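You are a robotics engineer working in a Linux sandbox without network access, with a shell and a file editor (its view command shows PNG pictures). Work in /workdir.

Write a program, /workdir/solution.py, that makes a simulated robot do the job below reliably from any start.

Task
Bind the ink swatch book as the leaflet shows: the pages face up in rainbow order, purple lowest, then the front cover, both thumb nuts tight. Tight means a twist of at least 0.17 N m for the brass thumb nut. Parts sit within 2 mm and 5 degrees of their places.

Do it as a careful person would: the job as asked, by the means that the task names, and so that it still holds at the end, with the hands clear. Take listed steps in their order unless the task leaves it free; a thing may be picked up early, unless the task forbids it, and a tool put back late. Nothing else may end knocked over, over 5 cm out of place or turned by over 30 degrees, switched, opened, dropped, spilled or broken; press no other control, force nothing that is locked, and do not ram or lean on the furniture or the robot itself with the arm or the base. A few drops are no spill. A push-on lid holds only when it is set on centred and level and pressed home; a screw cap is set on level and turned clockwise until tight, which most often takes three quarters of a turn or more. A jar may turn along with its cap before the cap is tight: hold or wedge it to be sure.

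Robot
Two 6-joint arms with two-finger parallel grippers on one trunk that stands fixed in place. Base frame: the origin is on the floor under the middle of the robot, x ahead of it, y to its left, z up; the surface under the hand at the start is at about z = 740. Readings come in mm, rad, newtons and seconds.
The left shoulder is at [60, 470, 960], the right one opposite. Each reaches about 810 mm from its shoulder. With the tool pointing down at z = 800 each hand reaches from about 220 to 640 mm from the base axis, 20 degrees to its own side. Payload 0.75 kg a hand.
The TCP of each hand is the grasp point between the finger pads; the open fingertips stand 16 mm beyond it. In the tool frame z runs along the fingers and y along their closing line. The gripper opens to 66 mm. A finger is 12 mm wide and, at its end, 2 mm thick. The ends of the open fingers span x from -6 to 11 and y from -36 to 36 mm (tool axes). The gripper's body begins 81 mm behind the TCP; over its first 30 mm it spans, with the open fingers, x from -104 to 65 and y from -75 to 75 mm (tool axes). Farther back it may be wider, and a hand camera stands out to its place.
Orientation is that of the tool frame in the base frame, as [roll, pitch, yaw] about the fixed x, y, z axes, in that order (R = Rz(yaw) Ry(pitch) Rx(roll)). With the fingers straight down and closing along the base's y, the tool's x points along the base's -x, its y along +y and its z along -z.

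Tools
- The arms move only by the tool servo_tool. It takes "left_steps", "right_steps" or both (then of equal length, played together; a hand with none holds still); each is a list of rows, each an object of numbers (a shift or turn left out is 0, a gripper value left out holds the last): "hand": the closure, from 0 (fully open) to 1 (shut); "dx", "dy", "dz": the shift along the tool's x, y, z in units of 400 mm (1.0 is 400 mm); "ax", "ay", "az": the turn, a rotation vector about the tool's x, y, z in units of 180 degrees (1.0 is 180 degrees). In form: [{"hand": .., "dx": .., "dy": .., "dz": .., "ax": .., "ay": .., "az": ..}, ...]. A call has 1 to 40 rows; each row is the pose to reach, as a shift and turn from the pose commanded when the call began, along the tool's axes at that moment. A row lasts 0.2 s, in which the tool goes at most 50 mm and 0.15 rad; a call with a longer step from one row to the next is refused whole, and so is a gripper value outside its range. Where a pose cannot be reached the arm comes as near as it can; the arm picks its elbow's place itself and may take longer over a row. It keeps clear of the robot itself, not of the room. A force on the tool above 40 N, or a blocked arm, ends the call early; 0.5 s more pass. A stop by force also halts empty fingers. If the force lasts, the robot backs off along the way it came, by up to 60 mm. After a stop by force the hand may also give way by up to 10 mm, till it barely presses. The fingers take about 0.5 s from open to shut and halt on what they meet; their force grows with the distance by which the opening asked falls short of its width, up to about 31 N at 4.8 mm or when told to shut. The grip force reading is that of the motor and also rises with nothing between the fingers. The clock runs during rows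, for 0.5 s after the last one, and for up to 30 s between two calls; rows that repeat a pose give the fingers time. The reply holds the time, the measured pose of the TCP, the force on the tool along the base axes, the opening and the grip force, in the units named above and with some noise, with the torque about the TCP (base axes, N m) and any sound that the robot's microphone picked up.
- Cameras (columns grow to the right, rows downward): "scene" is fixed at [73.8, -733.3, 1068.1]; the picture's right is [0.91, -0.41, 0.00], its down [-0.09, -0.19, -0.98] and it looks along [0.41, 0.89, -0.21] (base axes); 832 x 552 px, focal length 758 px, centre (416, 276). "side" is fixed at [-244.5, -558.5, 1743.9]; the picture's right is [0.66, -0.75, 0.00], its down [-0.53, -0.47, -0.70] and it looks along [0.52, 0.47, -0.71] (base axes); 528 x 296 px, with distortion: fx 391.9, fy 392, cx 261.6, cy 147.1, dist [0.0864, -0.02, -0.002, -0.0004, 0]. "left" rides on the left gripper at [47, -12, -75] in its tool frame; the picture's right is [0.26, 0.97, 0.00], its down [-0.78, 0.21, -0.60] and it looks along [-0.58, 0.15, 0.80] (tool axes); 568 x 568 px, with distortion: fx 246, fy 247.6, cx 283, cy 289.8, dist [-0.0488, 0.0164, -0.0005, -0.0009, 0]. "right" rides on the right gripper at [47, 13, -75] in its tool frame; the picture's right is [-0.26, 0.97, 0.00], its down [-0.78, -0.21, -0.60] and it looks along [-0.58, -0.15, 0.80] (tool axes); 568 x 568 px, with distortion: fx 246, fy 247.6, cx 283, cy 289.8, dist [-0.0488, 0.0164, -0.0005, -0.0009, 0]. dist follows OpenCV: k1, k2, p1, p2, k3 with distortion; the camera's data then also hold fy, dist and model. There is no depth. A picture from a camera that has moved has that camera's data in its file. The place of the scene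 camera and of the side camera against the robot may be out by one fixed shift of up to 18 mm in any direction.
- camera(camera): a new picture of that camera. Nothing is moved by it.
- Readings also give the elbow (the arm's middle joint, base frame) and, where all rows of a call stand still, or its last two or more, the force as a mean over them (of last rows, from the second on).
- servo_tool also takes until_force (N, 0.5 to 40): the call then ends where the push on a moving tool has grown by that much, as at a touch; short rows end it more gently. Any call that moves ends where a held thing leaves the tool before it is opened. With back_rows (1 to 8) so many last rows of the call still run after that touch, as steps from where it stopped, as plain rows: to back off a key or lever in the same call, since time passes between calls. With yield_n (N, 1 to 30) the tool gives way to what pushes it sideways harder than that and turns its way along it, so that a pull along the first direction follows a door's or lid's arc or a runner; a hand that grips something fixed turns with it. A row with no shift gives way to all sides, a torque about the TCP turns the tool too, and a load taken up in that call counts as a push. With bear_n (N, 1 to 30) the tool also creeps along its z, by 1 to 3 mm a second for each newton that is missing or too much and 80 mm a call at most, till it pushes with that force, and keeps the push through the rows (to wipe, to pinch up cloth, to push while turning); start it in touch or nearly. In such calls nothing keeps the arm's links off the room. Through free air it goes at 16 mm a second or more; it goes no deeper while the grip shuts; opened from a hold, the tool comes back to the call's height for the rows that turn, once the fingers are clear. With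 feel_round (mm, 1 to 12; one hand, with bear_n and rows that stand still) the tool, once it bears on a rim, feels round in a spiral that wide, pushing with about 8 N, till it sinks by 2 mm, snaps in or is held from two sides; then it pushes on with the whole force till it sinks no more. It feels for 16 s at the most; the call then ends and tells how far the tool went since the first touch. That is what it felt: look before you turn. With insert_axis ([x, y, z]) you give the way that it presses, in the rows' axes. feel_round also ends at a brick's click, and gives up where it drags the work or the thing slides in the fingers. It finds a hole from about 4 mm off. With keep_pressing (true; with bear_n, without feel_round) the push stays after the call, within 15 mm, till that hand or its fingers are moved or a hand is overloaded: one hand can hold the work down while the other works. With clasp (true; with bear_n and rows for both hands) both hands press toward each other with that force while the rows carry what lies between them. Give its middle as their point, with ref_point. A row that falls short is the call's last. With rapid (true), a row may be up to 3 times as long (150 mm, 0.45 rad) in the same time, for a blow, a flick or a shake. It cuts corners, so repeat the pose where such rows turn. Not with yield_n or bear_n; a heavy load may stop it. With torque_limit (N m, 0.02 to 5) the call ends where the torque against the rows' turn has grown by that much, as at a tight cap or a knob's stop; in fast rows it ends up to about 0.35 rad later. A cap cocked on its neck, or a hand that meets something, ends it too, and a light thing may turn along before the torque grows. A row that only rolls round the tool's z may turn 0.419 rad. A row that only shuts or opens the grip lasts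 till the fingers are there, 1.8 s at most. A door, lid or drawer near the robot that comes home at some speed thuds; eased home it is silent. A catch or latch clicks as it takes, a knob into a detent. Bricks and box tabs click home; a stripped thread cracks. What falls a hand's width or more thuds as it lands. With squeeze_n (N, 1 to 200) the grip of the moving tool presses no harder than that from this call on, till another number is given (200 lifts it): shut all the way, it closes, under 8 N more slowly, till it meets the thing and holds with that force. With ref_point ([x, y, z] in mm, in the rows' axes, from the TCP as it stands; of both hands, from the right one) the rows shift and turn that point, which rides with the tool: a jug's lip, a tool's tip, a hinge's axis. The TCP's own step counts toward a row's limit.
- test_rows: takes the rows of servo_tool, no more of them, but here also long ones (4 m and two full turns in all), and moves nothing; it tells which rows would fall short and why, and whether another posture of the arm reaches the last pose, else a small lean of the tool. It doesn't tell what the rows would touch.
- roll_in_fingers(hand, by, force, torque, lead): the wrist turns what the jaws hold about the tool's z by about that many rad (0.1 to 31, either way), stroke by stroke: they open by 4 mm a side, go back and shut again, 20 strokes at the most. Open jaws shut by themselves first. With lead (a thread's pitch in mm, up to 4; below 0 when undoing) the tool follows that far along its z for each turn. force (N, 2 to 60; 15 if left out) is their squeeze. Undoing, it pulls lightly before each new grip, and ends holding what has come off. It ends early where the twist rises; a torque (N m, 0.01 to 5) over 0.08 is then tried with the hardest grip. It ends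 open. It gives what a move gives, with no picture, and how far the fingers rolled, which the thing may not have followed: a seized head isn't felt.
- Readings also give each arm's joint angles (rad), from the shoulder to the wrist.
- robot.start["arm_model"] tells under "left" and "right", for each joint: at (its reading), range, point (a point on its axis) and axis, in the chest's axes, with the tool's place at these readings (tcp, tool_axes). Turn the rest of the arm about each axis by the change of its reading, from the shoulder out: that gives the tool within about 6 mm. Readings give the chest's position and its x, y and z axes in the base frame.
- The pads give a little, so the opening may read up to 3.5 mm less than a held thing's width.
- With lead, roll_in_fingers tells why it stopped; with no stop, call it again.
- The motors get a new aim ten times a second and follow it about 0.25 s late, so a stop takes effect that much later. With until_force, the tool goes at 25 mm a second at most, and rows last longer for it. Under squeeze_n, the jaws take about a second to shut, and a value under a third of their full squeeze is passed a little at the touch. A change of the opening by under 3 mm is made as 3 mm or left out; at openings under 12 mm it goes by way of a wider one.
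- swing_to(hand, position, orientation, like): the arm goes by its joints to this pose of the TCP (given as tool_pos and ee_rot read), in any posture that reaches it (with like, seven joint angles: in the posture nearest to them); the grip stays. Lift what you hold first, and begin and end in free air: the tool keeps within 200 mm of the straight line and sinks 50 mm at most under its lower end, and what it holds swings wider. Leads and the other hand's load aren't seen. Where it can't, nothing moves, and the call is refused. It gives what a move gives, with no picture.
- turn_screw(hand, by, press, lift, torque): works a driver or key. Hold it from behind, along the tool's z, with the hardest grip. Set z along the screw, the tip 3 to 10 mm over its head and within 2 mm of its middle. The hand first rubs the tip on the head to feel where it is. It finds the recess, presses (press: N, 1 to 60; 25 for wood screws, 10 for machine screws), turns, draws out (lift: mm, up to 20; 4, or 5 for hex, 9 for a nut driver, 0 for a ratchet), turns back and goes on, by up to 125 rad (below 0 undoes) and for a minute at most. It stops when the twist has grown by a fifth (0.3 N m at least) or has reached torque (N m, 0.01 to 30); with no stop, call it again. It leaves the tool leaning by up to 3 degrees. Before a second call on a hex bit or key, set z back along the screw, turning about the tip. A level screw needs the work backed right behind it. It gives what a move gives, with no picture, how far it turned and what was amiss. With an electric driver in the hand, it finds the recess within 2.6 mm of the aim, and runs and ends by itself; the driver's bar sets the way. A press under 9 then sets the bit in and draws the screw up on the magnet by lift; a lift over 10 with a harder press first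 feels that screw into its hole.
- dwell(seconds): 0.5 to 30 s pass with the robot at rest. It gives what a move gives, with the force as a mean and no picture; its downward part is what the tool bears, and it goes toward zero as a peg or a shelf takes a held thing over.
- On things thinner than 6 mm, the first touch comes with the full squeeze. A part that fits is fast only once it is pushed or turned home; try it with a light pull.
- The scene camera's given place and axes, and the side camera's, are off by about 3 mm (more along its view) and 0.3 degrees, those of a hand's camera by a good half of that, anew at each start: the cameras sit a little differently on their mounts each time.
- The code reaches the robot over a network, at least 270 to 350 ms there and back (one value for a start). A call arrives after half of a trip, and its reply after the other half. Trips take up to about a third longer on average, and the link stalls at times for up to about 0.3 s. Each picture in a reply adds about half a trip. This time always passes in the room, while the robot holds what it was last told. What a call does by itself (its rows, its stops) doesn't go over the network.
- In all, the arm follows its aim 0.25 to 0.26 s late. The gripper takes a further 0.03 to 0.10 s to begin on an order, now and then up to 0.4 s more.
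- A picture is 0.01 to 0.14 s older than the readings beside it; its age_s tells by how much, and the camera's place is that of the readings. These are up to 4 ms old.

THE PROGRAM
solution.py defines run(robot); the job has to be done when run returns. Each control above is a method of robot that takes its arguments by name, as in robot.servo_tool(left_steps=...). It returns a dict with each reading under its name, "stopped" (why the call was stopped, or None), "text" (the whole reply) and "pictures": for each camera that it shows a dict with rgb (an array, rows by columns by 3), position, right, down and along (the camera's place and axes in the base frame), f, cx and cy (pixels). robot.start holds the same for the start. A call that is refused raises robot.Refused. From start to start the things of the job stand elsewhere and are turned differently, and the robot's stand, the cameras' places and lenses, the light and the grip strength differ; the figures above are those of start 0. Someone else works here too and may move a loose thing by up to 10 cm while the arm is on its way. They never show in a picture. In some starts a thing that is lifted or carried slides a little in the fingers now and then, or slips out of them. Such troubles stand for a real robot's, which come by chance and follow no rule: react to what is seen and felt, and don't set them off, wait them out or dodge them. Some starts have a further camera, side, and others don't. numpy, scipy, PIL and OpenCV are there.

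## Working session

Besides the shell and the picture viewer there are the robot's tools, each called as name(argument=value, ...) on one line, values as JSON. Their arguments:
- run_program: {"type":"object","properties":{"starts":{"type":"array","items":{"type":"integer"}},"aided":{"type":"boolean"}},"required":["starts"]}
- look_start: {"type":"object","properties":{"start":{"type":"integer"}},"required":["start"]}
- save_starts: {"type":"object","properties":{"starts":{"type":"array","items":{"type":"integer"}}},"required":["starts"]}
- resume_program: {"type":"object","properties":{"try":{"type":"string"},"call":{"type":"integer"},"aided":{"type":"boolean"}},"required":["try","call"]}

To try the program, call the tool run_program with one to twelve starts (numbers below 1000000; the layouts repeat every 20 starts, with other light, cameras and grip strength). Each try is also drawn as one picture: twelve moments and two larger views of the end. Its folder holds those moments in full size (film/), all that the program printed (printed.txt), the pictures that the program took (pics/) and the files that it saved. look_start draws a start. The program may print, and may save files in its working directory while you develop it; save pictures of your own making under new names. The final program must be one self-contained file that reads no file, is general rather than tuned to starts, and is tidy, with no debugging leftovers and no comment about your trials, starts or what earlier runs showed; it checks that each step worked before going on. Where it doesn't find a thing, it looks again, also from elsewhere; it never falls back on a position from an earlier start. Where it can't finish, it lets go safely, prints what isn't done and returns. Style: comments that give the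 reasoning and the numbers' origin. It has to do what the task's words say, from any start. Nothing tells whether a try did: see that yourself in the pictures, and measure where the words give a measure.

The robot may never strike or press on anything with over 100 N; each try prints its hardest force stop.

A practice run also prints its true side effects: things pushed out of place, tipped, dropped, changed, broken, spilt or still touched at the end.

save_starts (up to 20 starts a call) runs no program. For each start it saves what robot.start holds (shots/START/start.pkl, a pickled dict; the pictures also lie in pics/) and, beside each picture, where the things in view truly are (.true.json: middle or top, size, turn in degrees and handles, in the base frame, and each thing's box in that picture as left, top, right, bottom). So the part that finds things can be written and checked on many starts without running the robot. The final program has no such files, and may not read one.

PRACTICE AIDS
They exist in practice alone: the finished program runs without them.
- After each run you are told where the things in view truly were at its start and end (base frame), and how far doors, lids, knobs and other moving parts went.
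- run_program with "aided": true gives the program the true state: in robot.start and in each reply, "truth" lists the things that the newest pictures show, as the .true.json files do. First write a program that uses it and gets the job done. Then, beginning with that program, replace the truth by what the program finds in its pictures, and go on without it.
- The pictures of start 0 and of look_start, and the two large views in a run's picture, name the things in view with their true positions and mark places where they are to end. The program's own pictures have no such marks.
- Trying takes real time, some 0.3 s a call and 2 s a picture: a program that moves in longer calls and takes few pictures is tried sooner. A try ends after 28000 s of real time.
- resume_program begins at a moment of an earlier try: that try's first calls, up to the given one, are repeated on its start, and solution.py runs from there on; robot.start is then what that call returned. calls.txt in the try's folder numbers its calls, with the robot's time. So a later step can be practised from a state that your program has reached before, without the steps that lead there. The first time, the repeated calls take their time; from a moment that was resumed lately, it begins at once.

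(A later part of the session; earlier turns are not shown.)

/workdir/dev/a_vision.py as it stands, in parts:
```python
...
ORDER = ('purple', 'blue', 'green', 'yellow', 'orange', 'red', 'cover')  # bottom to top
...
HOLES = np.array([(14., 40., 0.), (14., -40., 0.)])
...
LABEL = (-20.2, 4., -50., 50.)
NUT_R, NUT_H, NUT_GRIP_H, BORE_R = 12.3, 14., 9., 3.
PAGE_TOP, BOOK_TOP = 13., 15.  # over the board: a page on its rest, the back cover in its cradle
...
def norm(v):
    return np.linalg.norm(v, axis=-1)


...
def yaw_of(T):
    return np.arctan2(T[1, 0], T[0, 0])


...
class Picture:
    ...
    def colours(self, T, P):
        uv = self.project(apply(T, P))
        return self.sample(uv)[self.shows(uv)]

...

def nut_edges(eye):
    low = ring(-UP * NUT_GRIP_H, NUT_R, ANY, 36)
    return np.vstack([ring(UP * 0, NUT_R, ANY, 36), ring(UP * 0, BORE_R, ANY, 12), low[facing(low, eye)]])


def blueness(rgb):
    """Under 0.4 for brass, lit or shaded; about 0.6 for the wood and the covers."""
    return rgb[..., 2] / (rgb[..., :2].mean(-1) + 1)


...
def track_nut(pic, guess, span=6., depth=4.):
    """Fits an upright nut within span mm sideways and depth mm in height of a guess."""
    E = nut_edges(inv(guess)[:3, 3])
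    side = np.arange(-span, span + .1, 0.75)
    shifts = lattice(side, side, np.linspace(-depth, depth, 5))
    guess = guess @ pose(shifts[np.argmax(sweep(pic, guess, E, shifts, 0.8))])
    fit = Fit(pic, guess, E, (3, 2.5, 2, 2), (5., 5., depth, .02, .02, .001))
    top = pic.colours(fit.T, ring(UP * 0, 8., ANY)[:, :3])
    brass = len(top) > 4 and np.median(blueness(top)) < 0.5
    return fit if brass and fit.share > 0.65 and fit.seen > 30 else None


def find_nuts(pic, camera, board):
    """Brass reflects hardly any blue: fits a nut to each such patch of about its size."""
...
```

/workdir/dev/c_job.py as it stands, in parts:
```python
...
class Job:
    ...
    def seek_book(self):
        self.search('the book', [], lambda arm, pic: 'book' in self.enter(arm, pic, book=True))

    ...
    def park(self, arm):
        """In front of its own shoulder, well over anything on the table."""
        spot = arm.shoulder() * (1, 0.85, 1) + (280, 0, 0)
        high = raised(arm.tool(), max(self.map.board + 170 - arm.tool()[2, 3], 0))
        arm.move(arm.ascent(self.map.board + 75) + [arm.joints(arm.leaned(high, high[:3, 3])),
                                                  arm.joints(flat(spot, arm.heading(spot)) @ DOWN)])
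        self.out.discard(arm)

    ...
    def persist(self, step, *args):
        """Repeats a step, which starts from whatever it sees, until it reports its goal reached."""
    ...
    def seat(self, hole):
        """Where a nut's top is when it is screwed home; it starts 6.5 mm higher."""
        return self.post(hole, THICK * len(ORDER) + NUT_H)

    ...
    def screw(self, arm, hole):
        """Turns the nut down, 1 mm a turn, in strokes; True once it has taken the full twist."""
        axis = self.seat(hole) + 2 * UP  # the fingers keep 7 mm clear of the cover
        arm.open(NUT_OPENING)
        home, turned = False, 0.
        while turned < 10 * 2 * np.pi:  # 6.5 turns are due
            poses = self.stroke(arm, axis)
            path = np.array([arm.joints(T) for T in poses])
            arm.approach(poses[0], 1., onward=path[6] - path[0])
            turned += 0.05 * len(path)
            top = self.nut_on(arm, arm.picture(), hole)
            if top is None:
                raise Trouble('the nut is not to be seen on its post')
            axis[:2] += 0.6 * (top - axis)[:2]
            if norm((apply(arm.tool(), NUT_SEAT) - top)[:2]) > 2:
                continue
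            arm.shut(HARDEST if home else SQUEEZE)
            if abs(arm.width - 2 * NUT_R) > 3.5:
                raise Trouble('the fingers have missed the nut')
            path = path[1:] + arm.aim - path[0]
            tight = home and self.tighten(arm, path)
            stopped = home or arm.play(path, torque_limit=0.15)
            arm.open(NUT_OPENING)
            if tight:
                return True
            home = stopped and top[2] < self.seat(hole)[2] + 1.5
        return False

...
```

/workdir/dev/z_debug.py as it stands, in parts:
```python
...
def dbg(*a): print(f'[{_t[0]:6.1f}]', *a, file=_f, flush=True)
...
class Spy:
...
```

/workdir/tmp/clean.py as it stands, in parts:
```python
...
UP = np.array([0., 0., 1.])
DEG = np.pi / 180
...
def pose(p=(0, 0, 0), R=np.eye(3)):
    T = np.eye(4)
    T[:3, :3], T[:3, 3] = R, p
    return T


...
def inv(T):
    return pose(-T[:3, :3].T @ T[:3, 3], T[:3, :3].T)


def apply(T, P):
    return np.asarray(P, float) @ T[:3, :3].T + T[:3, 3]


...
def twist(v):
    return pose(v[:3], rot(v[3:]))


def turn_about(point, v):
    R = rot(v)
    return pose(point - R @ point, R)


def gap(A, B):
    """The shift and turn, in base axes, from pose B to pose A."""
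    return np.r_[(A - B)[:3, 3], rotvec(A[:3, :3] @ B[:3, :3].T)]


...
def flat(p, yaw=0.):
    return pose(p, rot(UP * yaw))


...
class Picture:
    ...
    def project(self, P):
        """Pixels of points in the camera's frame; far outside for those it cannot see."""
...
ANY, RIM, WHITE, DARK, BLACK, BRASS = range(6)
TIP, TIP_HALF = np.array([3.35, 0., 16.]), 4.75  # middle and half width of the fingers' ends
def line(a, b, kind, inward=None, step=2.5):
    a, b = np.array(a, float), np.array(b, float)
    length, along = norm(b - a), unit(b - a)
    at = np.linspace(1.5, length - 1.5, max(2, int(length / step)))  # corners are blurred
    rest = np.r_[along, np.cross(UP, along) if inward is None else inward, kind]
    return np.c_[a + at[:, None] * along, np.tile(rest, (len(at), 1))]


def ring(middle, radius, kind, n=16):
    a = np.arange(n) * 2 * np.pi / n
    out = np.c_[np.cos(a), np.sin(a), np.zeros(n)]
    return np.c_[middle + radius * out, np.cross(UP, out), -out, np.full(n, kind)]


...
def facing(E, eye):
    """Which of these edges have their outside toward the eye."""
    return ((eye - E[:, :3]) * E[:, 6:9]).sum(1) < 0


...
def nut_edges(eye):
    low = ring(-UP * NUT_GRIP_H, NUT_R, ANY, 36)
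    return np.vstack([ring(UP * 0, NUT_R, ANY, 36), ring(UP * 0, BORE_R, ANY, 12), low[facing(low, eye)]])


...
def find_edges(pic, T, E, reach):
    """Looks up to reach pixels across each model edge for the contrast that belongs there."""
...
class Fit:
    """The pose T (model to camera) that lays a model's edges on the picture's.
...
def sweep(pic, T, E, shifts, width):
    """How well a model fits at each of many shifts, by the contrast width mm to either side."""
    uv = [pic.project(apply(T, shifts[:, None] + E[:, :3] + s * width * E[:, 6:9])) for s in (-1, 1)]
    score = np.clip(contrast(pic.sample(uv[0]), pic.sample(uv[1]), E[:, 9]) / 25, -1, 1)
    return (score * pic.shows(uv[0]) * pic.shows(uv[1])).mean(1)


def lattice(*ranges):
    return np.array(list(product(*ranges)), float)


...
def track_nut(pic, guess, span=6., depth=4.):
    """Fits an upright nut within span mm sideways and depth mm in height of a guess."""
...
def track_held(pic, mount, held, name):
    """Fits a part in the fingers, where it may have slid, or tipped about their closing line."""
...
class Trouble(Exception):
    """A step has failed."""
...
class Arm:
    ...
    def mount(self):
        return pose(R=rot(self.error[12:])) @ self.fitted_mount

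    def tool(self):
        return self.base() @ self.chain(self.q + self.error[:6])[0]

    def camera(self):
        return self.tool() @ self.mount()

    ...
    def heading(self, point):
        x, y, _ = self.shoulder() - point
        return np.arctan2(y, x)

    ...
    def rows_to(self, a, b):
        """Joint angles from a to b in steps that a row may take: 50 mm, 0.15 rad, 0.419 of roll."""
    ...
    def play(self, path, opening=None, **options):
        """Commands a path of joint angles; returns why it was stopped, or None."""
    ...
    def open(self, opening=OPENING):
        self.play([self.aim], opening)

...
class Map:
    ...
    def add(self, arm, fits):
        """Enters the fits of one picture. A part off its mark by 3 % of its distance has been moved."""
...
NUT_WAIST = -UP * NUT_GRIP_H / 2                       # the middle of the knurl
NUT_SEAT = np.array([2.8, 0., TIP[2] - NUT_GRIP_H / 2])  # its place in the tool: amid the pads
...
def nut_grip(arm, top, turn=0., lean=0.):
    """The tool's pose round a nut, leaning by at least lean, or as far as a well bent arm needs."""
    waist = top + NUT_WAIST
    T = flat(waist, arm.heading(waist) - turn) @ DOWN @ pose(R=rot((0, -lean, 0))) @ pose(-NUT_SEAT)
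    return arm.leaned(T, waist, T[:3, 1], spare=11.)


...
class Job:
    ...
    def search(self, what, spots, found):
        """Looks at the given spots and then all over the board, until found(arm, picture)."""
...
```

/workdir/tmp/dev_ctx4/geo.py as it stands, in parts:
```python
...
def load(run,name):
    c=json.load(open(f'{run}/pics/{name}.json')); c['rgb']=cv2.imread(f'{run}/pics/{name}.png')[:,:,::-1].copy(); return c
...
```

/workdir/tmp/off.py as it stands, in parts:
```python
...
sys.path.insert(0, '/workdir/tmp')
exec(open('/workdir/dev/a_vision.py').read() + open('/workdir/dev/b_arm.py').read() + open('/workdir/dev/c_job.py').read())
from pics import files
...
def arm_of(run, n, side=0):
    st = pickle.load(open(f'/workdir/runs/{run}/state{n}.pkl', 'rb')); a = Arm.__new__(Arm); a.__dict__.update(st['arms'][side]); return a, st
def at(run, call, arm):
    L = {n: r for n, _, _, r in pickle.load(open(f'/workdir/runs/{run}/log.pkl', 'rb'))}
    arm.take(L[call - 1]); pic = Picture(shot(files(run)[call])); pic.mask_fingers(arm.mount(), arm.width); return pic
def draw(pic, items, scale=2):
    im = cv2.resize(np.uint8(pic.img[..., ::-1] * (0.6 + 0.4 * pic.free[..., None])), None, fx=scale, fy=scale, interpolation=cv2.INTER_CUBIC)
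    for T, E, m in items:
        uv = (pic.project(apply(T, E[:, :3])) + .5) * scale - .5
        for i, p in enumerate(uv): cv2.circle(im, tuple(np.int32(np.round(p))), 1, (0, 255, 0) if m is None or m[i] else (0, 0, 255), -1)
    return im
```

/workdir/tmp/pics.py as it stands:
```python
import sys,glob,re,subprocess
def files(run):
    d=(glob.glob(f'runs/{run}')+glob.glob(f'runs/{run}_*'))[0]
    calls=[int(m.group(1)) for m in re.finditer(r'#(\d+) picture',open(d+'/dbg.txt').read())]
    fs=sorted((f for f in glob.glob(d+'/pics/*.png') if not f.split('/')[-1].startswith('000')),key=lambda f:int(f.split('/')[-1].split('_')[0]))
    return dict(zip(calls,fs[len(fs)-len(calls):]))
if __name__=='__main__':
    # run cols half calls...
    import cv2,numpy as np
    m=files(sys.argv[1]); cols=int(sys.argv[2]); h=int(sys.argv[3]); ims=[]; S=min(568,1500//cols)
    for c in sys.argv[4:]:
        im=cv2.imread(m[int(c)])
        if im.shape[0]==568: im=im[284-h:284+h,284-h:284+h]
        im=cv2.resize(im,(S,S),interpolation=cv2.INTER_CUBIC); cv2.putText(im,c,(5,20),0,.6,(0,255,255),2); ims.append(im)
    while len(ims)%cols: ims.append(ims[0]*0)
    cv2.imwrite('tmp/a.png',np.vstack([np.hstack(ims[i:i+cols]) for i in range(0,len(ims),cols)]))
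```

View /workdir/tmp/a.png

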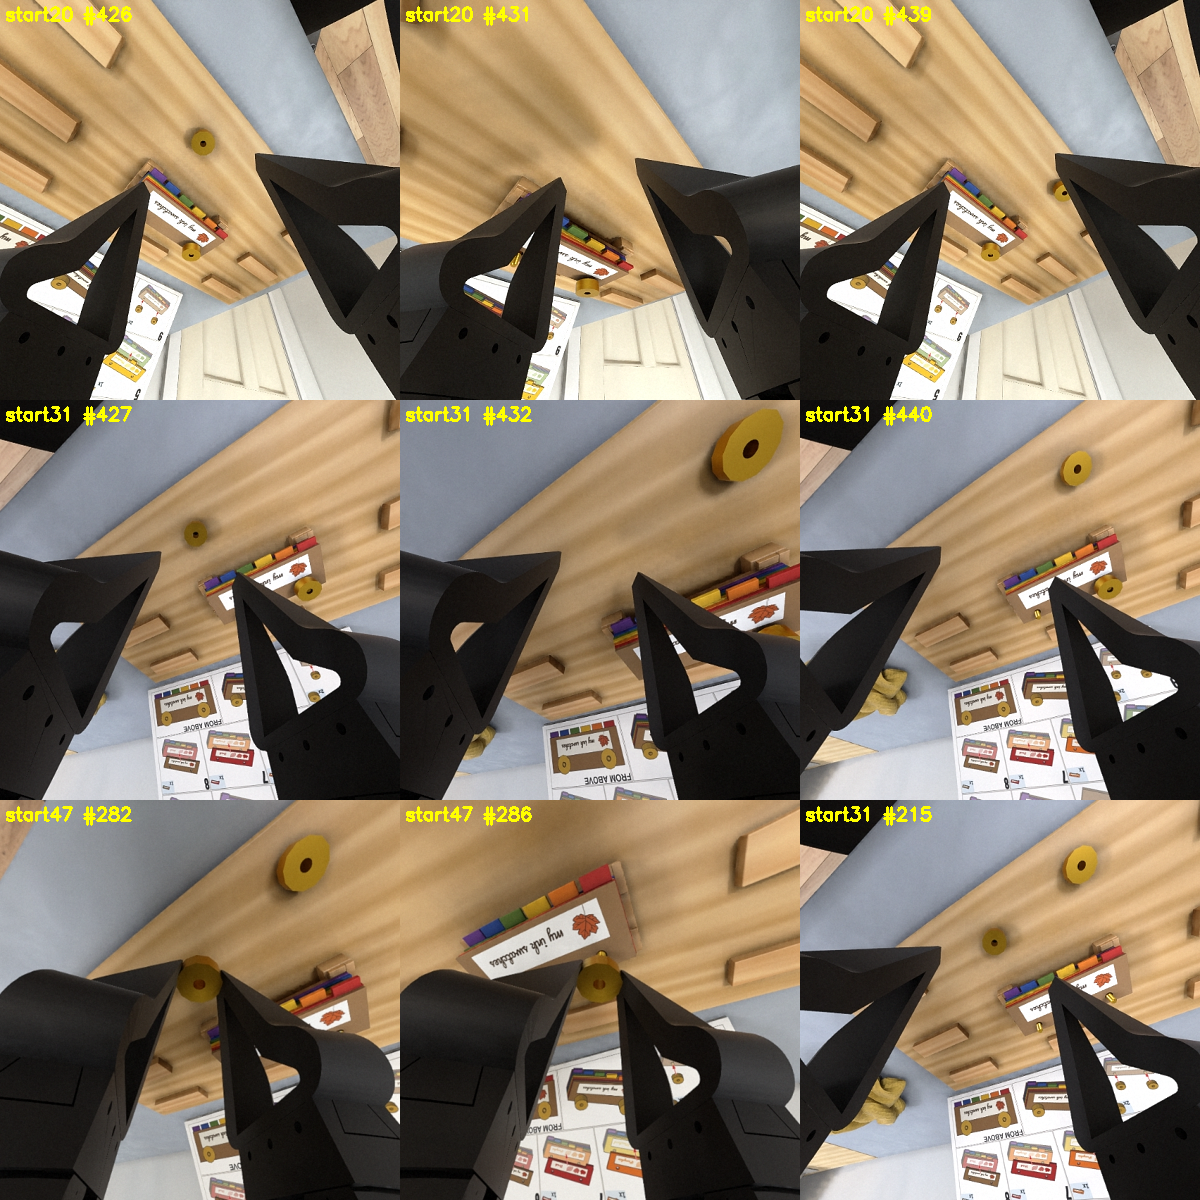

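```bash
cd /workdir; grep -n -B3 "left the tool" runs/*/dbg.txt | grep -v RECOVER | sed 's/array//g; s/lag \[[^]]*\]//' | cut -c1-170; echo; grep -h "held" runs/01[14]*/dbg.txt | sed 's/.*slip //; s/[][]//g' | awk '{m=0; for(i=1;i<=6;i++){a=$i<0?-$i:$i; if(a>m)m=a}; if(m>3.5)print}' | head -40
```

```text
runs/009_start1/dbg.txt-208-[ 402.1]     saw  | marks 13
runs/009_start1/dbg.txt-209-[ 402.1]   held [427.35 138.1  819.52] yaw -2.3 tilt [12.59 -6.6 ] slip [-0.11 -0.    3.04  5.2  -0.73  0.17]
runs/009_start1/dbg.txt-210-[ 419.1]   approach right [424.1  106.56 815.51] x 5 miss [-0.85 -1.23 -1.49 -0.23  0.25  0.14]  #210 F [-1.9, -4.3, 8.9] M [-0.06, -0.09, -0.
runs/009_start1/dbg.txt:211:[ 421.1]    #211 servo_tool stopped in row 5 (right hand): the held thing left the tool; the commanded pose is now the measured one ['stopped 
--
runs/009_start1/dbg.txt-213-[ 422.4]    #213 picture right
runs/009_start1/dbg.txt-215-[ 429.5]   approach right [517.22 -79.24 798.08] x 1 miss [-7.16 -0.65 -7.3  -0.18  1.15 -0.2 ]  #215 F [-1.4, -1.1, 1.2] M [-0.04, 0.04, 0.07
runs/009_start1/dbg.txt:216:[ 435.1]    #217 servo_tool stopped in row 3 (right hand): the held thing left the tool; the commanded pose is now the measured one ['stopped 
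--
runs/011_start19/dbg.txt-443-[1367.3]    #508 picture right
runs/011_start19/dbg.txt-445-[1373.9]   approach right [404.78  12.25 795.78] x 1 miss [ 0.13 -0.85  2.65 -0.16 -0.33 -0.15]  #510 F [0.3, 0.1, 0.3] M [-0.05, 0.09, -0.01
runs/011_start19/dbg.txt:446:[1380.3]    #512 servo_tool ['stopped in row 8 (right hand): the held thing left the tool; the commanded pose is now the measured one']
--
runs/011_start2/dbg.txt-207-[ 543.1]    #240 picture left
runs/011_start2/dbg.txt-208-[ 543.1]     saw cover(1.00,[-0.8  2.5  0.3]) orange(0.97,[ 0.1  0.2 -0. ]) | marks 15
runs/011_start2/dbg.txt-209-[ 543.1]   held [430.26 328.74 812.53] yaw -0.2 tilt [-0.   -0.35] slip [ 0.2  -1.16  1.1  -0.01 -0.62 -0.21]
runs/011_start2/dbg.txt:210:[ 546.4]    #241 servo_tool ['stopped in row 8 (left hand): the held thing left the tool; the commanded pose is now the measured one']
--
runs/014_start29/dbg.txt-113-[ 270.7]   approach left [285.57 212.02 778.81] x 2 miss [ 0.62  0.15  0.79 -0.05 -0.19 -0.12]  #132 F [0.7, -2.1, 1.7] M [0.07, 0.06, -0.03]
runs/014_start29/dbg.txt-114-[ 272.1]   lower 5.8 went [ 0.07  0.24 -5.79 -0.03  0.05 -0.16] #133 F [-0.2, -0.7, 1.8] M [0.08, 0.08, -0.03] w 66.0 g 0.0
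runs/014_start29/dbg.txt-115-[ 274.5]   shut went [-0.73  0.56 -1.63  0.01  0.24  0.1 ] #134 F [0.5, -0.5, 6.5] M [0.09, 0.22, -0.02] w 47.5 g 9.9
runs/014_start29/dbg.txt:116:[ 276.6]    #135 servo_tool ['stopped in row 6 (left hand): the held thing left the tool; the commanded pose is now the measured one']
--
runs/014_start31/dbg.txt-214-[ 398.6]    #205 picture left
runs/014_start31/dbg.txt-215-[ 398.6]     saw  | marks 17
runs/014_start31/dbg.txt-216-[ 398.6]   held [333.66 194.06 811.23] yaw 134.5 tilt [0.53 0.35] slip [ 0.85 -0.11  0.98  0.12 -0.66  0.  ]
runs/014_start31/dbg.txt:217:[ 401.9]    #206 servo_tool ['stopped in row 7 (left hand): the held thing left the tool; the commanded pose is now the measured one']

 0.26 -0.98  3.54 -0.51 -0.28  0.16
 0.17 -2.07  4.26 -0.44  0.57 -0.32
 0.19  1.75  3.61  0.41 -0.14 -0.16
-2.01 -0.06  3.62  0.13 -0.57  0.  
 0.13 -1.33  3.91 -0.25 -0.38  0.54
 0.22 -2.37  4.25 -0.41 -0.81  0.26
-0.02 -0.01 -4.6   1.38  1.19 -0.12
1380.3    #512 servo_tool 'stopped in row 8 (right hand): the held thing left the tool; the commanded pose is now the measured one'
-0.5  -1.19  4.01 -0.56 -1.57 -0.99
  0.19  -0.26   7.36   0.92 -19.35  -0.43
 546.4    #241 servo_tool 'stopped in row 8 (left hand): the held thing left the tool; the commanded pose is now the measured one'
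 546.4 RECOVER <run_path>.Trouble: the left arm stopped: stopped in row 8 (left hand): the held thing left the tool; the commanded pose is now the measured one
 0.06 -1.55  4.21 -0.15 -0.8  -0.37
 0.15 -1.33  3.57 -0.58 -0.17  0.04
 0.35 -1.48  4.85 -0.4   0.32  0.37
 0.05 -0.26 -6.13  0.58  0.4   0.16
 0.25 -1.57  3.77 -0.74 -0.53  0.03
 0.26 -1.83  4.27 -0.25 -0.02  0.11
 0.15 -0.73  3.82 -0.2  -0.16 -0.25
 0.24 -1.91  4.54 -0.89 -0.28  0.01
 0.23 -0.89  4.81 -0.05  0.52 -0.07
-0.32  1.71  4.25 -0.13  0.52 -0.24
 1.52  0.21  6.38  0.14 -0.99 -0.  
-2.05  0.17  3.53 -0.09 -0.66 -0.  
-1.69 -0.3   4.09 -0.05 -0.1   0.  
 0.11 -2.71  4.19 -0.74  0.1  -0.24
 0.24  2.05  4.74  0.43  0.22 -0.22
 276.6    #135 servo_tool 'stopped in row 6 (left hand): the held thing left the tool; the commanded pose is now the measured one'
 276.6 RECOVER <run_path>.Trouble: the left arm stopped: stopped in row 6 (left hand): the held thing left the tool; the commanded pose is now the measured one
 0.17 -0.43  4.13 -0.12  0.72  0.13
 0.19 -2.63  3.81 -0.39 -0.43 -0.04
-0.05 -0.17 -6.49  2.65  0.67 -0.01
 401.9    #206 servo_tool 'stopped in row 7 (left hand): the held thing left the tool; the commanded pose is now the measured one'
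 401.9 RECOVER <run_path>.Trouble: the left arm stopped: stopped in row 7 (left hand): the held thing left the tool; the commanded pose is now the measured one
 0.1  -0.32 -6.73 19.89 -0.64 -0.3 
 0.29  2.05  3.75  0.38 -0.32 -0.22
 0.15 -2.08  4.07 -0.54 -0.29 -0.06
 0.2  -1.92  5.13 -0.19  1.12 -0.29
 0.21 -0.37  3.81 -0.06 -0.69  0.22
-0.41 -0.23  3.86  0.24 -0.26  0.  
```

```bash
cd /workdir; cat > tmp/t11.py <<'EOF'
exec(open('/workdir/tmp/off.py').read())
run='014_start47'
a,st=arm_of(run,293,0)
ims=[]
for c in (282,286):
    pic=at(run,c,a)
    if c==282:
        held=inv(nut_grip(a,np.array([421,57,764.]),0,0.15))@flat((421,57,764),a.heading(np.array([421,57,764.])))
        f=track_held(pic,a.mount(),held,'nut'); held=a.mount()@f.T; print(f.share,f.seen,held)
    for tip in (0,8,-8):
        guess = inv(a.mount()) @ turn_about(TIP - 4 * UP, (0, tip * DEG, 0)) @ held
        E = nut_edges(inv(guess)[:3, 3]); span,depth=4,3
        side = np.arange(-span, span + .1, 0.75)
        shifts = lattice(side, side, np.linspace(-depth, depth, 5))
        sh=shifts[np.argmax(sweep(pic, guess, E, shifts, 0.8))]
        for g in (guess@pose(sh),guess):
            fit = Fit(pic, g, E, (3, 2.5, 2, 2), (5., 5., depth, .02, .02, .001))
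            print(c,tip,sh,fit.share,fit.seen,gap(inv(guess)@fit.T,np.eye(4)))
            if tip==0:
                im=draw(pic,[(fit.T,E,fit.matched)],5); u,v=np.int32(pic.project(fit.T[:3,3])*5); ims.append(im[v-250:v+250,u-250:u+250])
cv2.imwrite('tmp/a.png',np.vstack([np.hstack(ims[:2]),np.hstack(ims[2:])]))
EOF
python3 tmp/t11.py
```

```text
0.825 40 [[ 1.   -0.   -0.03  1.9 ]
 [ 0.   -1.    0.01  0.19]
 [-0.03 -0.01 -1.    5.6 ]
 [ 0.    0.    0.    1.  ]]
282 0 [-1.   -0.25 -1.5 ] 0.825 40 [ 0.04  0.03  0.23  0.   -0.01  0.  ]
282 0 [-1.   -0.25 -1.5 ] 0.9 40 [ 0.14  0.1   0.45  0.01 -0.01  0.  ]
282 8 [2.75 0.5  3.  ] 0.55 40 [ 1.62  0.32  1.86 -0.    0.01 -0.  ]
282 8 [2.75 0.5  3.  ] 0.55 40 [ 1.55  0.31  1.75 -0.    0.02 -0.  ]
282 -8 [-1.75 -0.25 -3.  ] 0.5897435897435898 39 [-3.24 -1.11 -5.88 -0.   -0.01  0.  ]
282 -8 [-1.75 -0.25 -3.  ] 0.5 40 [-0.2  -0.03 -0.79  0.   -0.   -0.  ]
286 0 [-1.   -0.25 -1.5 ] 0.6410256410256411 39 [-0.54 -0.26 -0.79 -0.   -0.01  0.  ]
286 0 [-1.   -0.25 -1.5 ] 0.625 40 [-0.43 -0.21 -0.64  0.   -0.01 -0.  ]
286 8 [2.75 0.5  3.  ] 0.5641025641025641 39 [ 3.44  0.73  3.84 -0.    0.01 -0.  ]
286 8 [2.75 0.5  3.  ] 0.5 40 [ 1.88  0.43  2.13 -0.    0.01 -0.  ]
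286 -8 [-1.   -0.25 -1.5 ] 0.525 40 [-0.08  0.03 -0.76  0.   -0.    0.  ]
286 -8 [-1.   -0.25 -1.5 ] 0.525 40 [-0.05  0.05 -0.63  0.   -0.   -0.  ]
```

View /workdir/tmp/a.png

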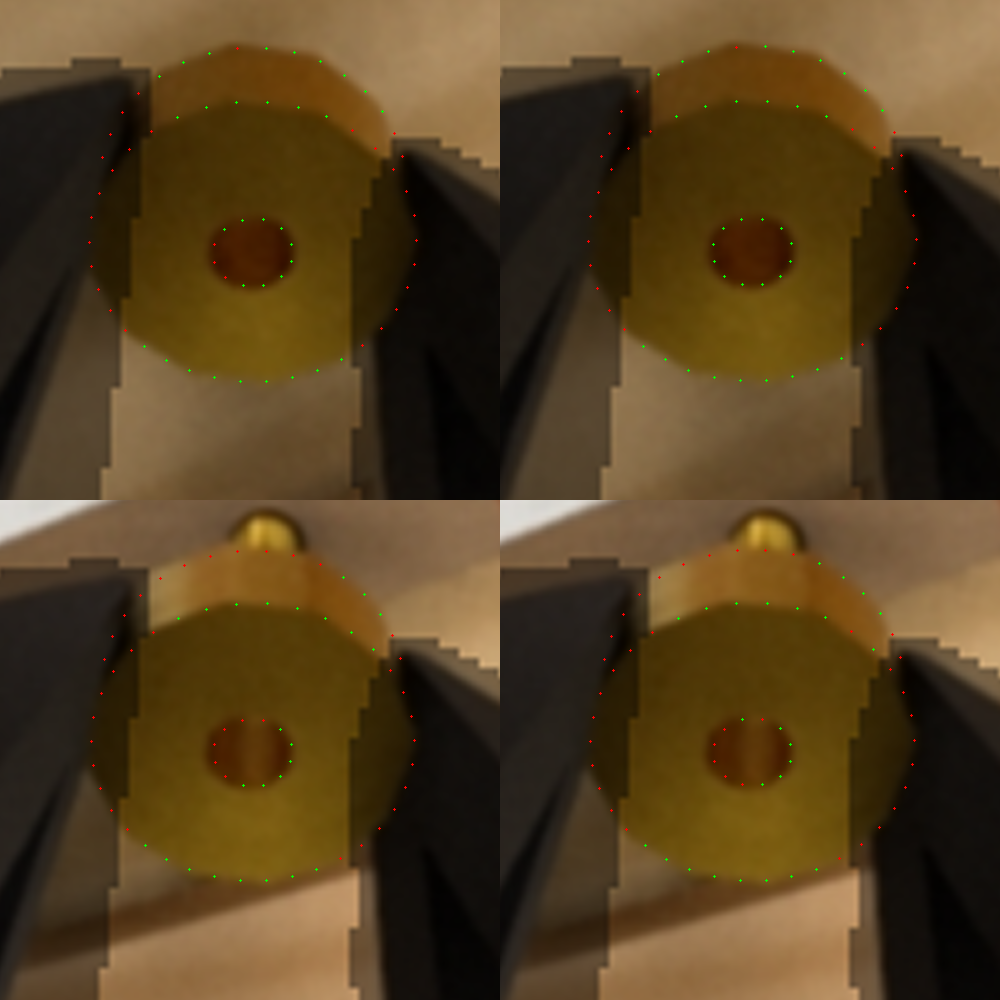

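```bash
cd /workdir; awk '/FASTEN \[ 14. -40/{n++} n>=2' runs/014_start36/dbg.txt | sed 's/array//g; s/lag \[[^]]*\]//' | cut -c1-200 | sed -n 30,66p; for r in runs/014*; do echo $r $(grep "FASTEN \[14" $r/dbg.txt | head -1 | cut -c32-) $(grep "BIND purple" $r/dbg.txt | sed -n 2p | sed 's/.*book//' | cut -c1-26); done
```

```text
[1237.6]   approach left [436.46 147.06 810.4 ] x 2 miss [ 0.79  0.23  0.    0.18 -0.15 -0.01]  #480 F [1.2, -0.6, 1.1] M [-0.01, 0.07, 0.01] w 43.8 g 0.2
[1239.0]    #482 picture left
[1239.0]   nut_on (([0.26, 0.39, 4.77]), 'in tool', ([ 0.64, -0.19, -3.18]))
[1241.8]   shut went [-0.98 -0.19 -2.69 -0.11  0.27 -0.34] #483 F [1.2, -2.0, 1.3] M [0.1, 0.05, -0.01] w 24.0 g 10.6
[1250.0]   stroke None [433.9  144.5  806.99] q-aim [-3.91 -3.35 -9.94  2.3   4.38 11.98] #484 F [-0.8, 0.5, 7.2] M [0.07, 0.04, 0.01] w 22.8 g 9.1
[1251.7]   open went [-0.41  0.4   0.1   0.11 -0.01  0.  ] #485 F [-1.0, 1.4, 0.7] M [-0.06, -0.08, 0.02] w 43.8 g 0.1
[1258.0]   approach left [436.53 147.22 810.4 ] x 1 miss [-0.48 -0.44  0.7  -0.28  0.05  0.2 ]  #486 F [0.3, 0.4, 1.8] M [0.04, 0.09, 0.03] w 43.8 g 0.0
[1259.4]    #488 picture left
[1259.4]   nut_on (([-0.11,  0.13,  4.8 ]), 'in tool', ([-0.28,  0.07, -2.59]))
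[1262.2]   shut went [ 0.1   0.32 -0.8   0.15 -0.2  -0.17] #489 F [-0.7, 0.2, 0.1] M [-0.11, -0.11, 0.01] w 24.0 g 9.9
[1270.3]   stroke None [434.29 144.59 809.19] q-aim [-4.39 -8.42 -8.7   1.49  4.   18.49] #490 F [-2.8, 0.6, 6.0] M [-0.03, 0.07, 0.06] w 22.8 g 11.9
[1272.0]   open went [-0.41  0.4   0.1   0.12  0.05  0.  ] #491 F [-1.4, 1.8, -0.2] M [-0.09, -0.06, 0.03] w 43.8 g 0.0
[1278.3]   approach left [436.33 147.13 810.4 ] x 1 miss [-0.29  0.16  1.09 -0.07 -0.14 -0.01]  #492 F [0.7, -0.9, 1.3] M [0.04, 0.08, 0.02] w 43.8 g 0.1
[1279.7]    #494 picture left
[1279.7]   nut_on (([-0.01,  0.71,  4.58]), 'in tool', ([-0.34, -0.02, -1.9 ]))
[1282.5]   shut went [ 0.22 -0.3  -1.39 -0.02  0.11 -0.11] #495 F [-1.0, 1.6, 1.3] M [-0.16, -0.13, 0.0] w 24.0 g 10.8
[1290.6]   stroke None [433.79 144.5  808.68] q-aim [-3.86 -9.6  -5.35  2.26  0.31 18.09] #496 F [-2.0, 1.5, 6.5] M [-0.04, 0.04, 0.0] w 22.8 g 10.2
[1292.1]   open went [-0.41  0.49  0.1   0.18  0.11 -0.06] #497 F [-0.3, 1.9, -0.1] M [-0.05, -0.1, 0.03] w 43.8 g 0.1
[1298.4]   approach left [436.31 147.44 810.4 ] x 1 miss [ 0.24  0.65 -1.19  0.    0.11  0.08]  #498 F [0.5, -0.7, 1.3] M [0.01, 0.09, 0.01] w 43.8 g 0.1
[1299.7]    #500 picture left
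[1299.7]   nut_on (([-0.31,  0.6 ,  4.09]), 'in tool', ([ 0.4 , -0.91, -3.86]))
[1302.7]   shut went [ 0.31 -0.68 -0.51 -0.   -0.35 -0.23] #501 F [1.3, -1.8, 3.0] M [-0.01, 0.07, 0.01] w 24.0 g 10.4
[1310.8]   stroke None [433.6  144.51 807.39] q-aim [-2.9  -6.77 -7.02  1.66  1.18 19.86] #502 F [-0.6, -0.4, 3.0] M [-0.03, -0.03, 0.07] w 22.8 g 11.7
[1312.0]   open went [ 0.3   0.4  -0.2   0.11 -0.07 -0.34] #503 F [-0.8, 1.5, 0.5] M [-0.07, -0.04, 0.02] w 43.8 g 0.1
[1318.3]   approach left [436.13 147.49 810.4 ] x 1 miss [ 0.33 -0.61  0.4  -0.2  -0.05 -0.14]  #504 F [-0.1, -1.5, 2.0] M [0.05, 0.07, 0.03] w 43.8 g 0.0
[1319.7]    #506 picture left
[1319.7]   nut_on (([-0.35,  0.84,  3.83]), 'in tool', ([ 0.15,  0.76, -1.84]))
[1322.7]   shut went [-0.9   0.91 -2.09  0.5   0.21 -0.23] #507 F [-1.9, 0.8, 0.4] M [0.03, -0.04, -0.01] w 24.0 g 10.8
[1330.8]   stroke None [433.79 145.6  807.59] q-aim [-5.37 -5.98 -7.91  1.65  4.51 13.  ] #508 F [1.3, -1.6, 6.8] M [0.12, 0.0, 0.05] w 22.8 g 10.1
[1332.9]   open went [-0.41  0.49  0.1   0.18  0.11  0.  ] #509 F [-1.6, 1.6, -0.1] M [-0.06, -0.05, -0.02] w 43.8 g 0.1
[1339.2]   approach left [436.03 147.67 810.4 ] x 1 miss [ 0.33 -0.68 -0.4   0.29  0.16 -0.03]  #510 F [-0.1, -0.6, 2.0] M [0.07, 0.06, 0.0] w 43.8 g 0.1
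[1340.6]    #512 picture left
[1340.6]   nut_on (([-0.36,  1.1 ,  3.48]), 'in tool', ([ 0.13,  0.73, -2.26]))
[1343.4]   shut went [ 0.3   0.7  -0.89 -0.08  0.1  -0.23] #513 F [1.4, -1.4, 5.6] M [0.11, 0.04, 0.0] w 24.0 g 11.2
[1351.4]   stroke None [433.8  144.81 807.59] q-aim [-4.03 -6.14 -8.06  2.08  0.36 14.27] #514 F [-0.5, -0.6, 6.4] M [-0.04, -0.04, 0.03] w 22.8 g 10.1
[1353.1]   open went [-0.41  0.4   0.1   0.17  0.05 -0.  ] #515 F [-1.4, 0.2, 0.0] M [-0.08, -0.07, 0.01] w 43.8 g 0.1
[1363.1]   approach left [435.98 147.89 810.4 ] x 2 miss [-1.14 -0.1   0.09  0.14  0.01  0.24]  #517 F [0.9, -0.8, 2.2] M [0.04, 0.07, 0.04] w 43.8 g 0.1
runs/014_start20 437.02 78.05 800.85] [423.13 38.27 766.77] ya
runs/014_start26 389.55 75.23 799.57] [373.2 36.02 765.91] ya
runs/014_start28 432.93 174.64 800.65] [418.62 135.41 768.13] ya
runs/014_start29 388.62 76.5 798.83] [374.15 36.69 765.34] ya
runs/014_start31 434.42 274.62 799.62] [421.39 234.95 767.05] ya
runs/014_start32 436.95 171.26 801.8 ] [424.04 133.79 769.18] ya
runs/014_start36 434.6 225.48 800.34] [421.16 184.93 766.77] ya
runs/014_start39 488.08 74.38 800.86] [473.3 35.65 766.15] ya
runs/014_start47 532.09 125.7 801.61] [518.13 83.62 765.87] ya
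```

```bash
cd /workdir; cat > tmp/t12.py <<'EOF'
exec(open('/workdir/tmp/off.py').read())
import re
from scipy.optimize import least_squares
data=[]
for run in sorted(glob.glob('runs/014*')):
    run=run[5:]; L=open(f'runs/{run}/dbg.txt').read().split('\n')
    ns=sorted(int(f.split('state')[1][:-4]) for f in glob.glob(f'runs/{run}/state*.pkl'))
    i0=[i for i,l in enumerate(L) if 'FASTEN' in l][0]; k=0
    for i,l in enumerate(L):
        if i>i0 and (' held [' in l or 'nut_on (' in l):
            if 'nut_on' in l:
                k+=1
                if k%12: continue
            j=max(j for j in range(i) if 'picture' in L[j]); c=int(re.search(r'#(\d+)',L[j]).group(1)); side=L[j].split()[-1]
            n=min([k for k in ns if k>c] or [ns[-1]])
            a,st=arm_of(run,n,int(side=='right')); pic=at(run,c,a)
            if 'held' in l:
                p=np.array(re.search(r'held \[([^\]]*)\]',l).group(1).split(),float); G=inv(a.camera())@pose(p)
            else:
                p=np.array(re.search(r"tool', array\(\[([^\]]*)\]",l).group(1).split(','),float); G=inv(a.camera())@pose(apply(a.tool(),p+NUT_SEAT)-NUT_WAIST)
            data.append((run,c,'held' in l,pic,G))
pickle.dump([(r,c,h,p.__dict__,G) for r,c,h,p,G in data],open('tmp/nuts.pkl','wb')); print(len(data))
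EOF
python3 tmp/t12.py
cat > tmp/t13.py <<'EOF'
exec(open('/workdir/tmp/off.py').read())
from scipy.optimize import least_squares
data=[]
for r,c,h,d,G in pickle.load(open('tmp/nuts.pkl','rb')):
    p=Picture.__new__(Picture); p.__dict__.update(d); data.append((r,c,h,p,G))
def model(eye,p):
    R,H,B,BZ=p
    c=ring(UP*0,1,ANY,12)[:,:3]
    top=np.vstack([line(c[i-1]*12.4,c[i]*12.4,ANY,step=2.) for i in range(12)]); f=facing(top,eye)
    top[:,:3]*=R/12.4
    low=top.copy(); low[:,2]-=H
    return np.vstack([top,ring(UP*BZ,B,ANY,12),low[f]])
p=np.array([12.4,9,3.,0])
for it in range(2):
    obs=[]; sh=[]
    for r,c,h,pic,G in data:
        old=track_nut(pic,G,1.5,1.5)
        fs=[]
        for y in (0,15):
            g=G@flat((0,0,0),y*DEG); eye=inv(g)[:3,3]; E=model(eye,p)
            fs.append((Fit(pic,g,E,(3,2.5,2,2),(5,5,3,.02,.02,.2)),eye,E))
        f,eye,E=max(fs,key=lambda f:f[0].share)
        hit,across,w,seen=find_edges(pic,f.T,E,2.); obs.append((pic,f.T,eye,hit,across,w,G))
        sh.append((h,old.share if old else .6,f.share,fs[0][0].share))
    sh=np.array(sh)
    for h in (0,1): print(p,h,sh[sh[:,0]==h].mean(0),sh[sh[:,0]==h].min(0))
    if it: break
    obs=obs[::3]
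    def res(x):
        r=[]
        for k,(pic,T,eye,hit,across,w,G) in enumerate(obs):
            T2=T@twist(x[4+6*k:10+6*k]*[1,1,1,.01,.01,.01]); E=model(eye,x[:4])
            r.append(((hit-pic.project(apply(T2,E[:,:3])))*across).sum(1)*np.sqrt(w))
            d=gap(inv(G)@T2,np.eye(4)); r.append(np.r_[d[:3]*.5,(inv(G)@T2)[:2,2]*25])
        return np.concatenate(r)
    p=least_squares(res,np.r_[p,np.zeros(6*len(obs))],loss='cauchy',f_scale=.6,max_nfev=5).x[:4]
EOF
time python3 tmp/t13.py
```

```text
95
[12.4  9.   3.   0. ] 0 [0.   0.83 0.91 0.9 ] [0.   0.7  0.76 0.74]
[12.4  9.   3.   0. ] 1 [1.   0.81 0.91 0.9 ] [1.   0.6  0.76 0.76]
[12.45  9.94  3.2  -0.01] 0 [0.   0.83 0.94 0.93] [0.   0.7  0.89 0.72]
[12.45  9.94  3.2  -0.01] 1 [1.   0.81 0.96 0.95] [1.   0.6  0.86 0.85]
real	0m24.362s
user	0m24.852s
sys	0m0.164s
```

```bash
cd /workdir; mkdir -p tmp/dev_ctx5; cp dev/[abcz]_*.py tmp/dev_ctx5/; python3 - <<'EOF'
s=open('dev/a_vision.py').read()
s=s.replace("NUT_R, NUT_H, NUT_GRIP_H, BORE_R = 12.3, 14., 9., 3.","NUT_R, NUT_H, KNURL_H, BORE_R = 12.45, 14., 10., 3.2  # a twelve-sided knurl on a round boss")
old=s[s.index("def nut_edges("):s.index("def blueness(")]
new='''def nut_edges(eye):
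    c = ring(UP * 0, NUT_R, ANY, 12)[:, :3]
    top = np.vstack([line(c[i - 1], c[i], ANY, step=2.) for i in range(12)])
    return np.vstack([top, top[facing(top, eye)] - KNURL_H * np.eye(10)[2], ring(UP * 0, BORE_R, ANY, 12)])


'''
s=s.replace(old,new)
old=s[s.index("    fit = Fit(pic, guess, E, (3, 2.5, 2, 2), (5., 5., depth"):s.index("    top = pic.colours(fit.T, ring(UP * 0, 8., ANY)")]
new='''    fit = max((Fit(pic, T, nut_edges(inv(T)[:3, 3]), (3, 2.5, 2, 2), (5., 5., depth, .02, .02, .2))
               for T in (guess, guess @ flat(UP * 0, 15 * DEG))), key=lambda f: f.share)
    fit.T = fit.T @ flat(UP * 0, -yaw_of(inv(guess) @ fit.T))  # only the fit cares where the corners are
'''
s=s.replace(old,new)
s=s.replace("return fit if brass and fit.share > 0.65 and fit.seen > 30 else None","return fit if brass and fit.share > 0.7 and fit.seen > 30 else None")
open('dev/a_vision.py','w').write(s)
s=open('dev/c_job.py').read()
s=s.replace("NUT_GRIP_H","KNURL_H")
s=s.replace("""NUT_WAIST = -UP * KNURL_H / 2                       # the middle of the knurl
""","""NUT_WAIST = -UP * KNURL_H / 2                         # the middle of the knurl
""")
s=s.replace("""        axis = self.seat(hole) + 2 * UP  # the fingers keep 7 mm clear of the cover
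""","""        axis = first = self.seat(hole) + 2 * UP  # the fingers keep 6 mm clear of the cover
""")
s=s.replace("""            axis[:2] += 0.6 * (top - axis)[:2]
""","""            # Each stroke drags the loose board by about 0.1 mm: aim up to 1 mm against that drift.
            drift = (top - first) * (1, 1, 0)
            axis = first + drift * (1 - min(1.3, 1 / norm(drift)))
""")
open('dev/c_job.py','w').write(s)
EOF
cat > dev/x5.py <<'EOF'
# experiment: every part is dropped once on its way; no screwing
import random
_travel = Job.travel; _done = set(); _drop = [None]
_get = Spy.__getattr__
def _get2(s, name):
    f = _get(s, name)
    def call(**k):
        if name == 'servo_tool' and _drop[0] is not None:
            rows = k.get('left_steps') or k.get('right_steps')
            for r in rows[_drop[0]:]: r['hand'] = 0.
            _drop[0] = None
        return f(**k)
    return call
Spy.__getattr__ = _get2
def travel(self, arm, T):
    if self.load and (self.load[1], len(self.fastened)) not in _done:
        _done.add((self.load[1], len(self.fastened)))
        _move = arm.move
        def move(path):
            del arm.move
            rows = [q for a, b in zip([arm.aim, *path], path) for q in arm.rows_to(a, b)]
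            k = random.randint(min(4, len(rows) - 3), len(rows) - 3)
            dbg('DROP', self.load[1], k, len(rows)); _drop[0] = k
            arm.play(rows[:k + 3]); arm.play([arm.aim], 0.)
            raise Trouble('dropped on purpose')
        arm.move = move
    _travel(self, arm, T)
Job.travel = travel
def truth(robot, job, tag):
    for cam in ('scene',):
        for t in robot.camera(camera=cam).get('truth', []):
            n = t.get('name', '')
            if tag in n: dbg('TRUTH', {k: v for k, v in t.items() if k not in ('box', 'size')})
_recover = Job.recover
def recover(self):
    n = self.load and self.load[1]; _recover(self)
    if n: truth(self.arms[0].robot, self, n)
Job.recover = recover
def screw(self, arm, hole):
    self.fastened.append(hole); raise StopIteration
Job.screw = screw
def _run(robot):
    random.seed(int(sum(robot.start['left_tool_pos']) * 10))
    job = Job(robot); job.seek_book()
    for step, what in [(job.bind, name) for name in ORDER] + [(job.fasten, hole) for hole in HOLES]:
        try:
            try: job.persist(step, what)
            except StopIteration: pass
            print('Done', what)
        except Trouble as t:
            print('FAILED', what, t); job.recover()
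    for arm in job.arms: job.park(arm)
EOF
cat > tmp/t14.py <<'EOF'
exec(open('/workdir/tmp/off.py').read())
import time
sh=[]; t0=time.time()
for r,c,h,d,G in pickle.load(open('tmp/nuts.pkl','rb')):
    p=Picture.__new__(Picture); p.__dict__.update(d)
    f=track_nut(p,G@pose(np.random.randn(3)*.8),3,3); sh.append((f.share,f.seen,*gap(inv(G)@f.T,np.eye(4))[:3]) if f else (0,0,0,0,0))
sh=np.array(sh); print(sh.mean(0),sh.min(0),sh.std(0),(time.time()-t0)/len(sh))
for run,c,n,side in (('014_start20',426,432,1),('014_start20',439,432,1),('014_start31',215,208,0),('014_start31',427,433,0),('014_start31',432,433,0),('014_start31',440,433,0)):
    a,st=arm_of(run,n,side); pic=at(run,c,a); print([((a.camera()@f.T)[:3,3],round(f.share,2),f.seen) for f in find_nuts(pic,a.camera(),750)])
EOF
python3 tmp/t14.py; ./build.sh dev/x5.py
```

```text
[ 0.95 49.99  0.08  0.02 -0.08] [ 0.86 35.   -0.69 -0.9  -1.66] [ 0.03 11.06  0.34  0.29  0.5 ] 0.02355604422719855
[(array([335.24,  -2.14, 766.66]), np.float64(0.89), np.int64(63))]
[]
[(array([334.31, 193.66, 765.36]), np.float64(0.89), np.int64(63)), (array([316.17, 286.27, 765.14]), np.float64(0.97), np.int64(63))]
[(array([334.65, 193.85, 765.76]), np.float64(0.9), np.int64(63))]
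[(array([323.62, 284.12, 765.18]), np.float64(1.0), np.int64(63))]
[(array([324.18, 284.55, 764.87]), np.float64(0.97), np.int64(63))]
1432 solution.py
```

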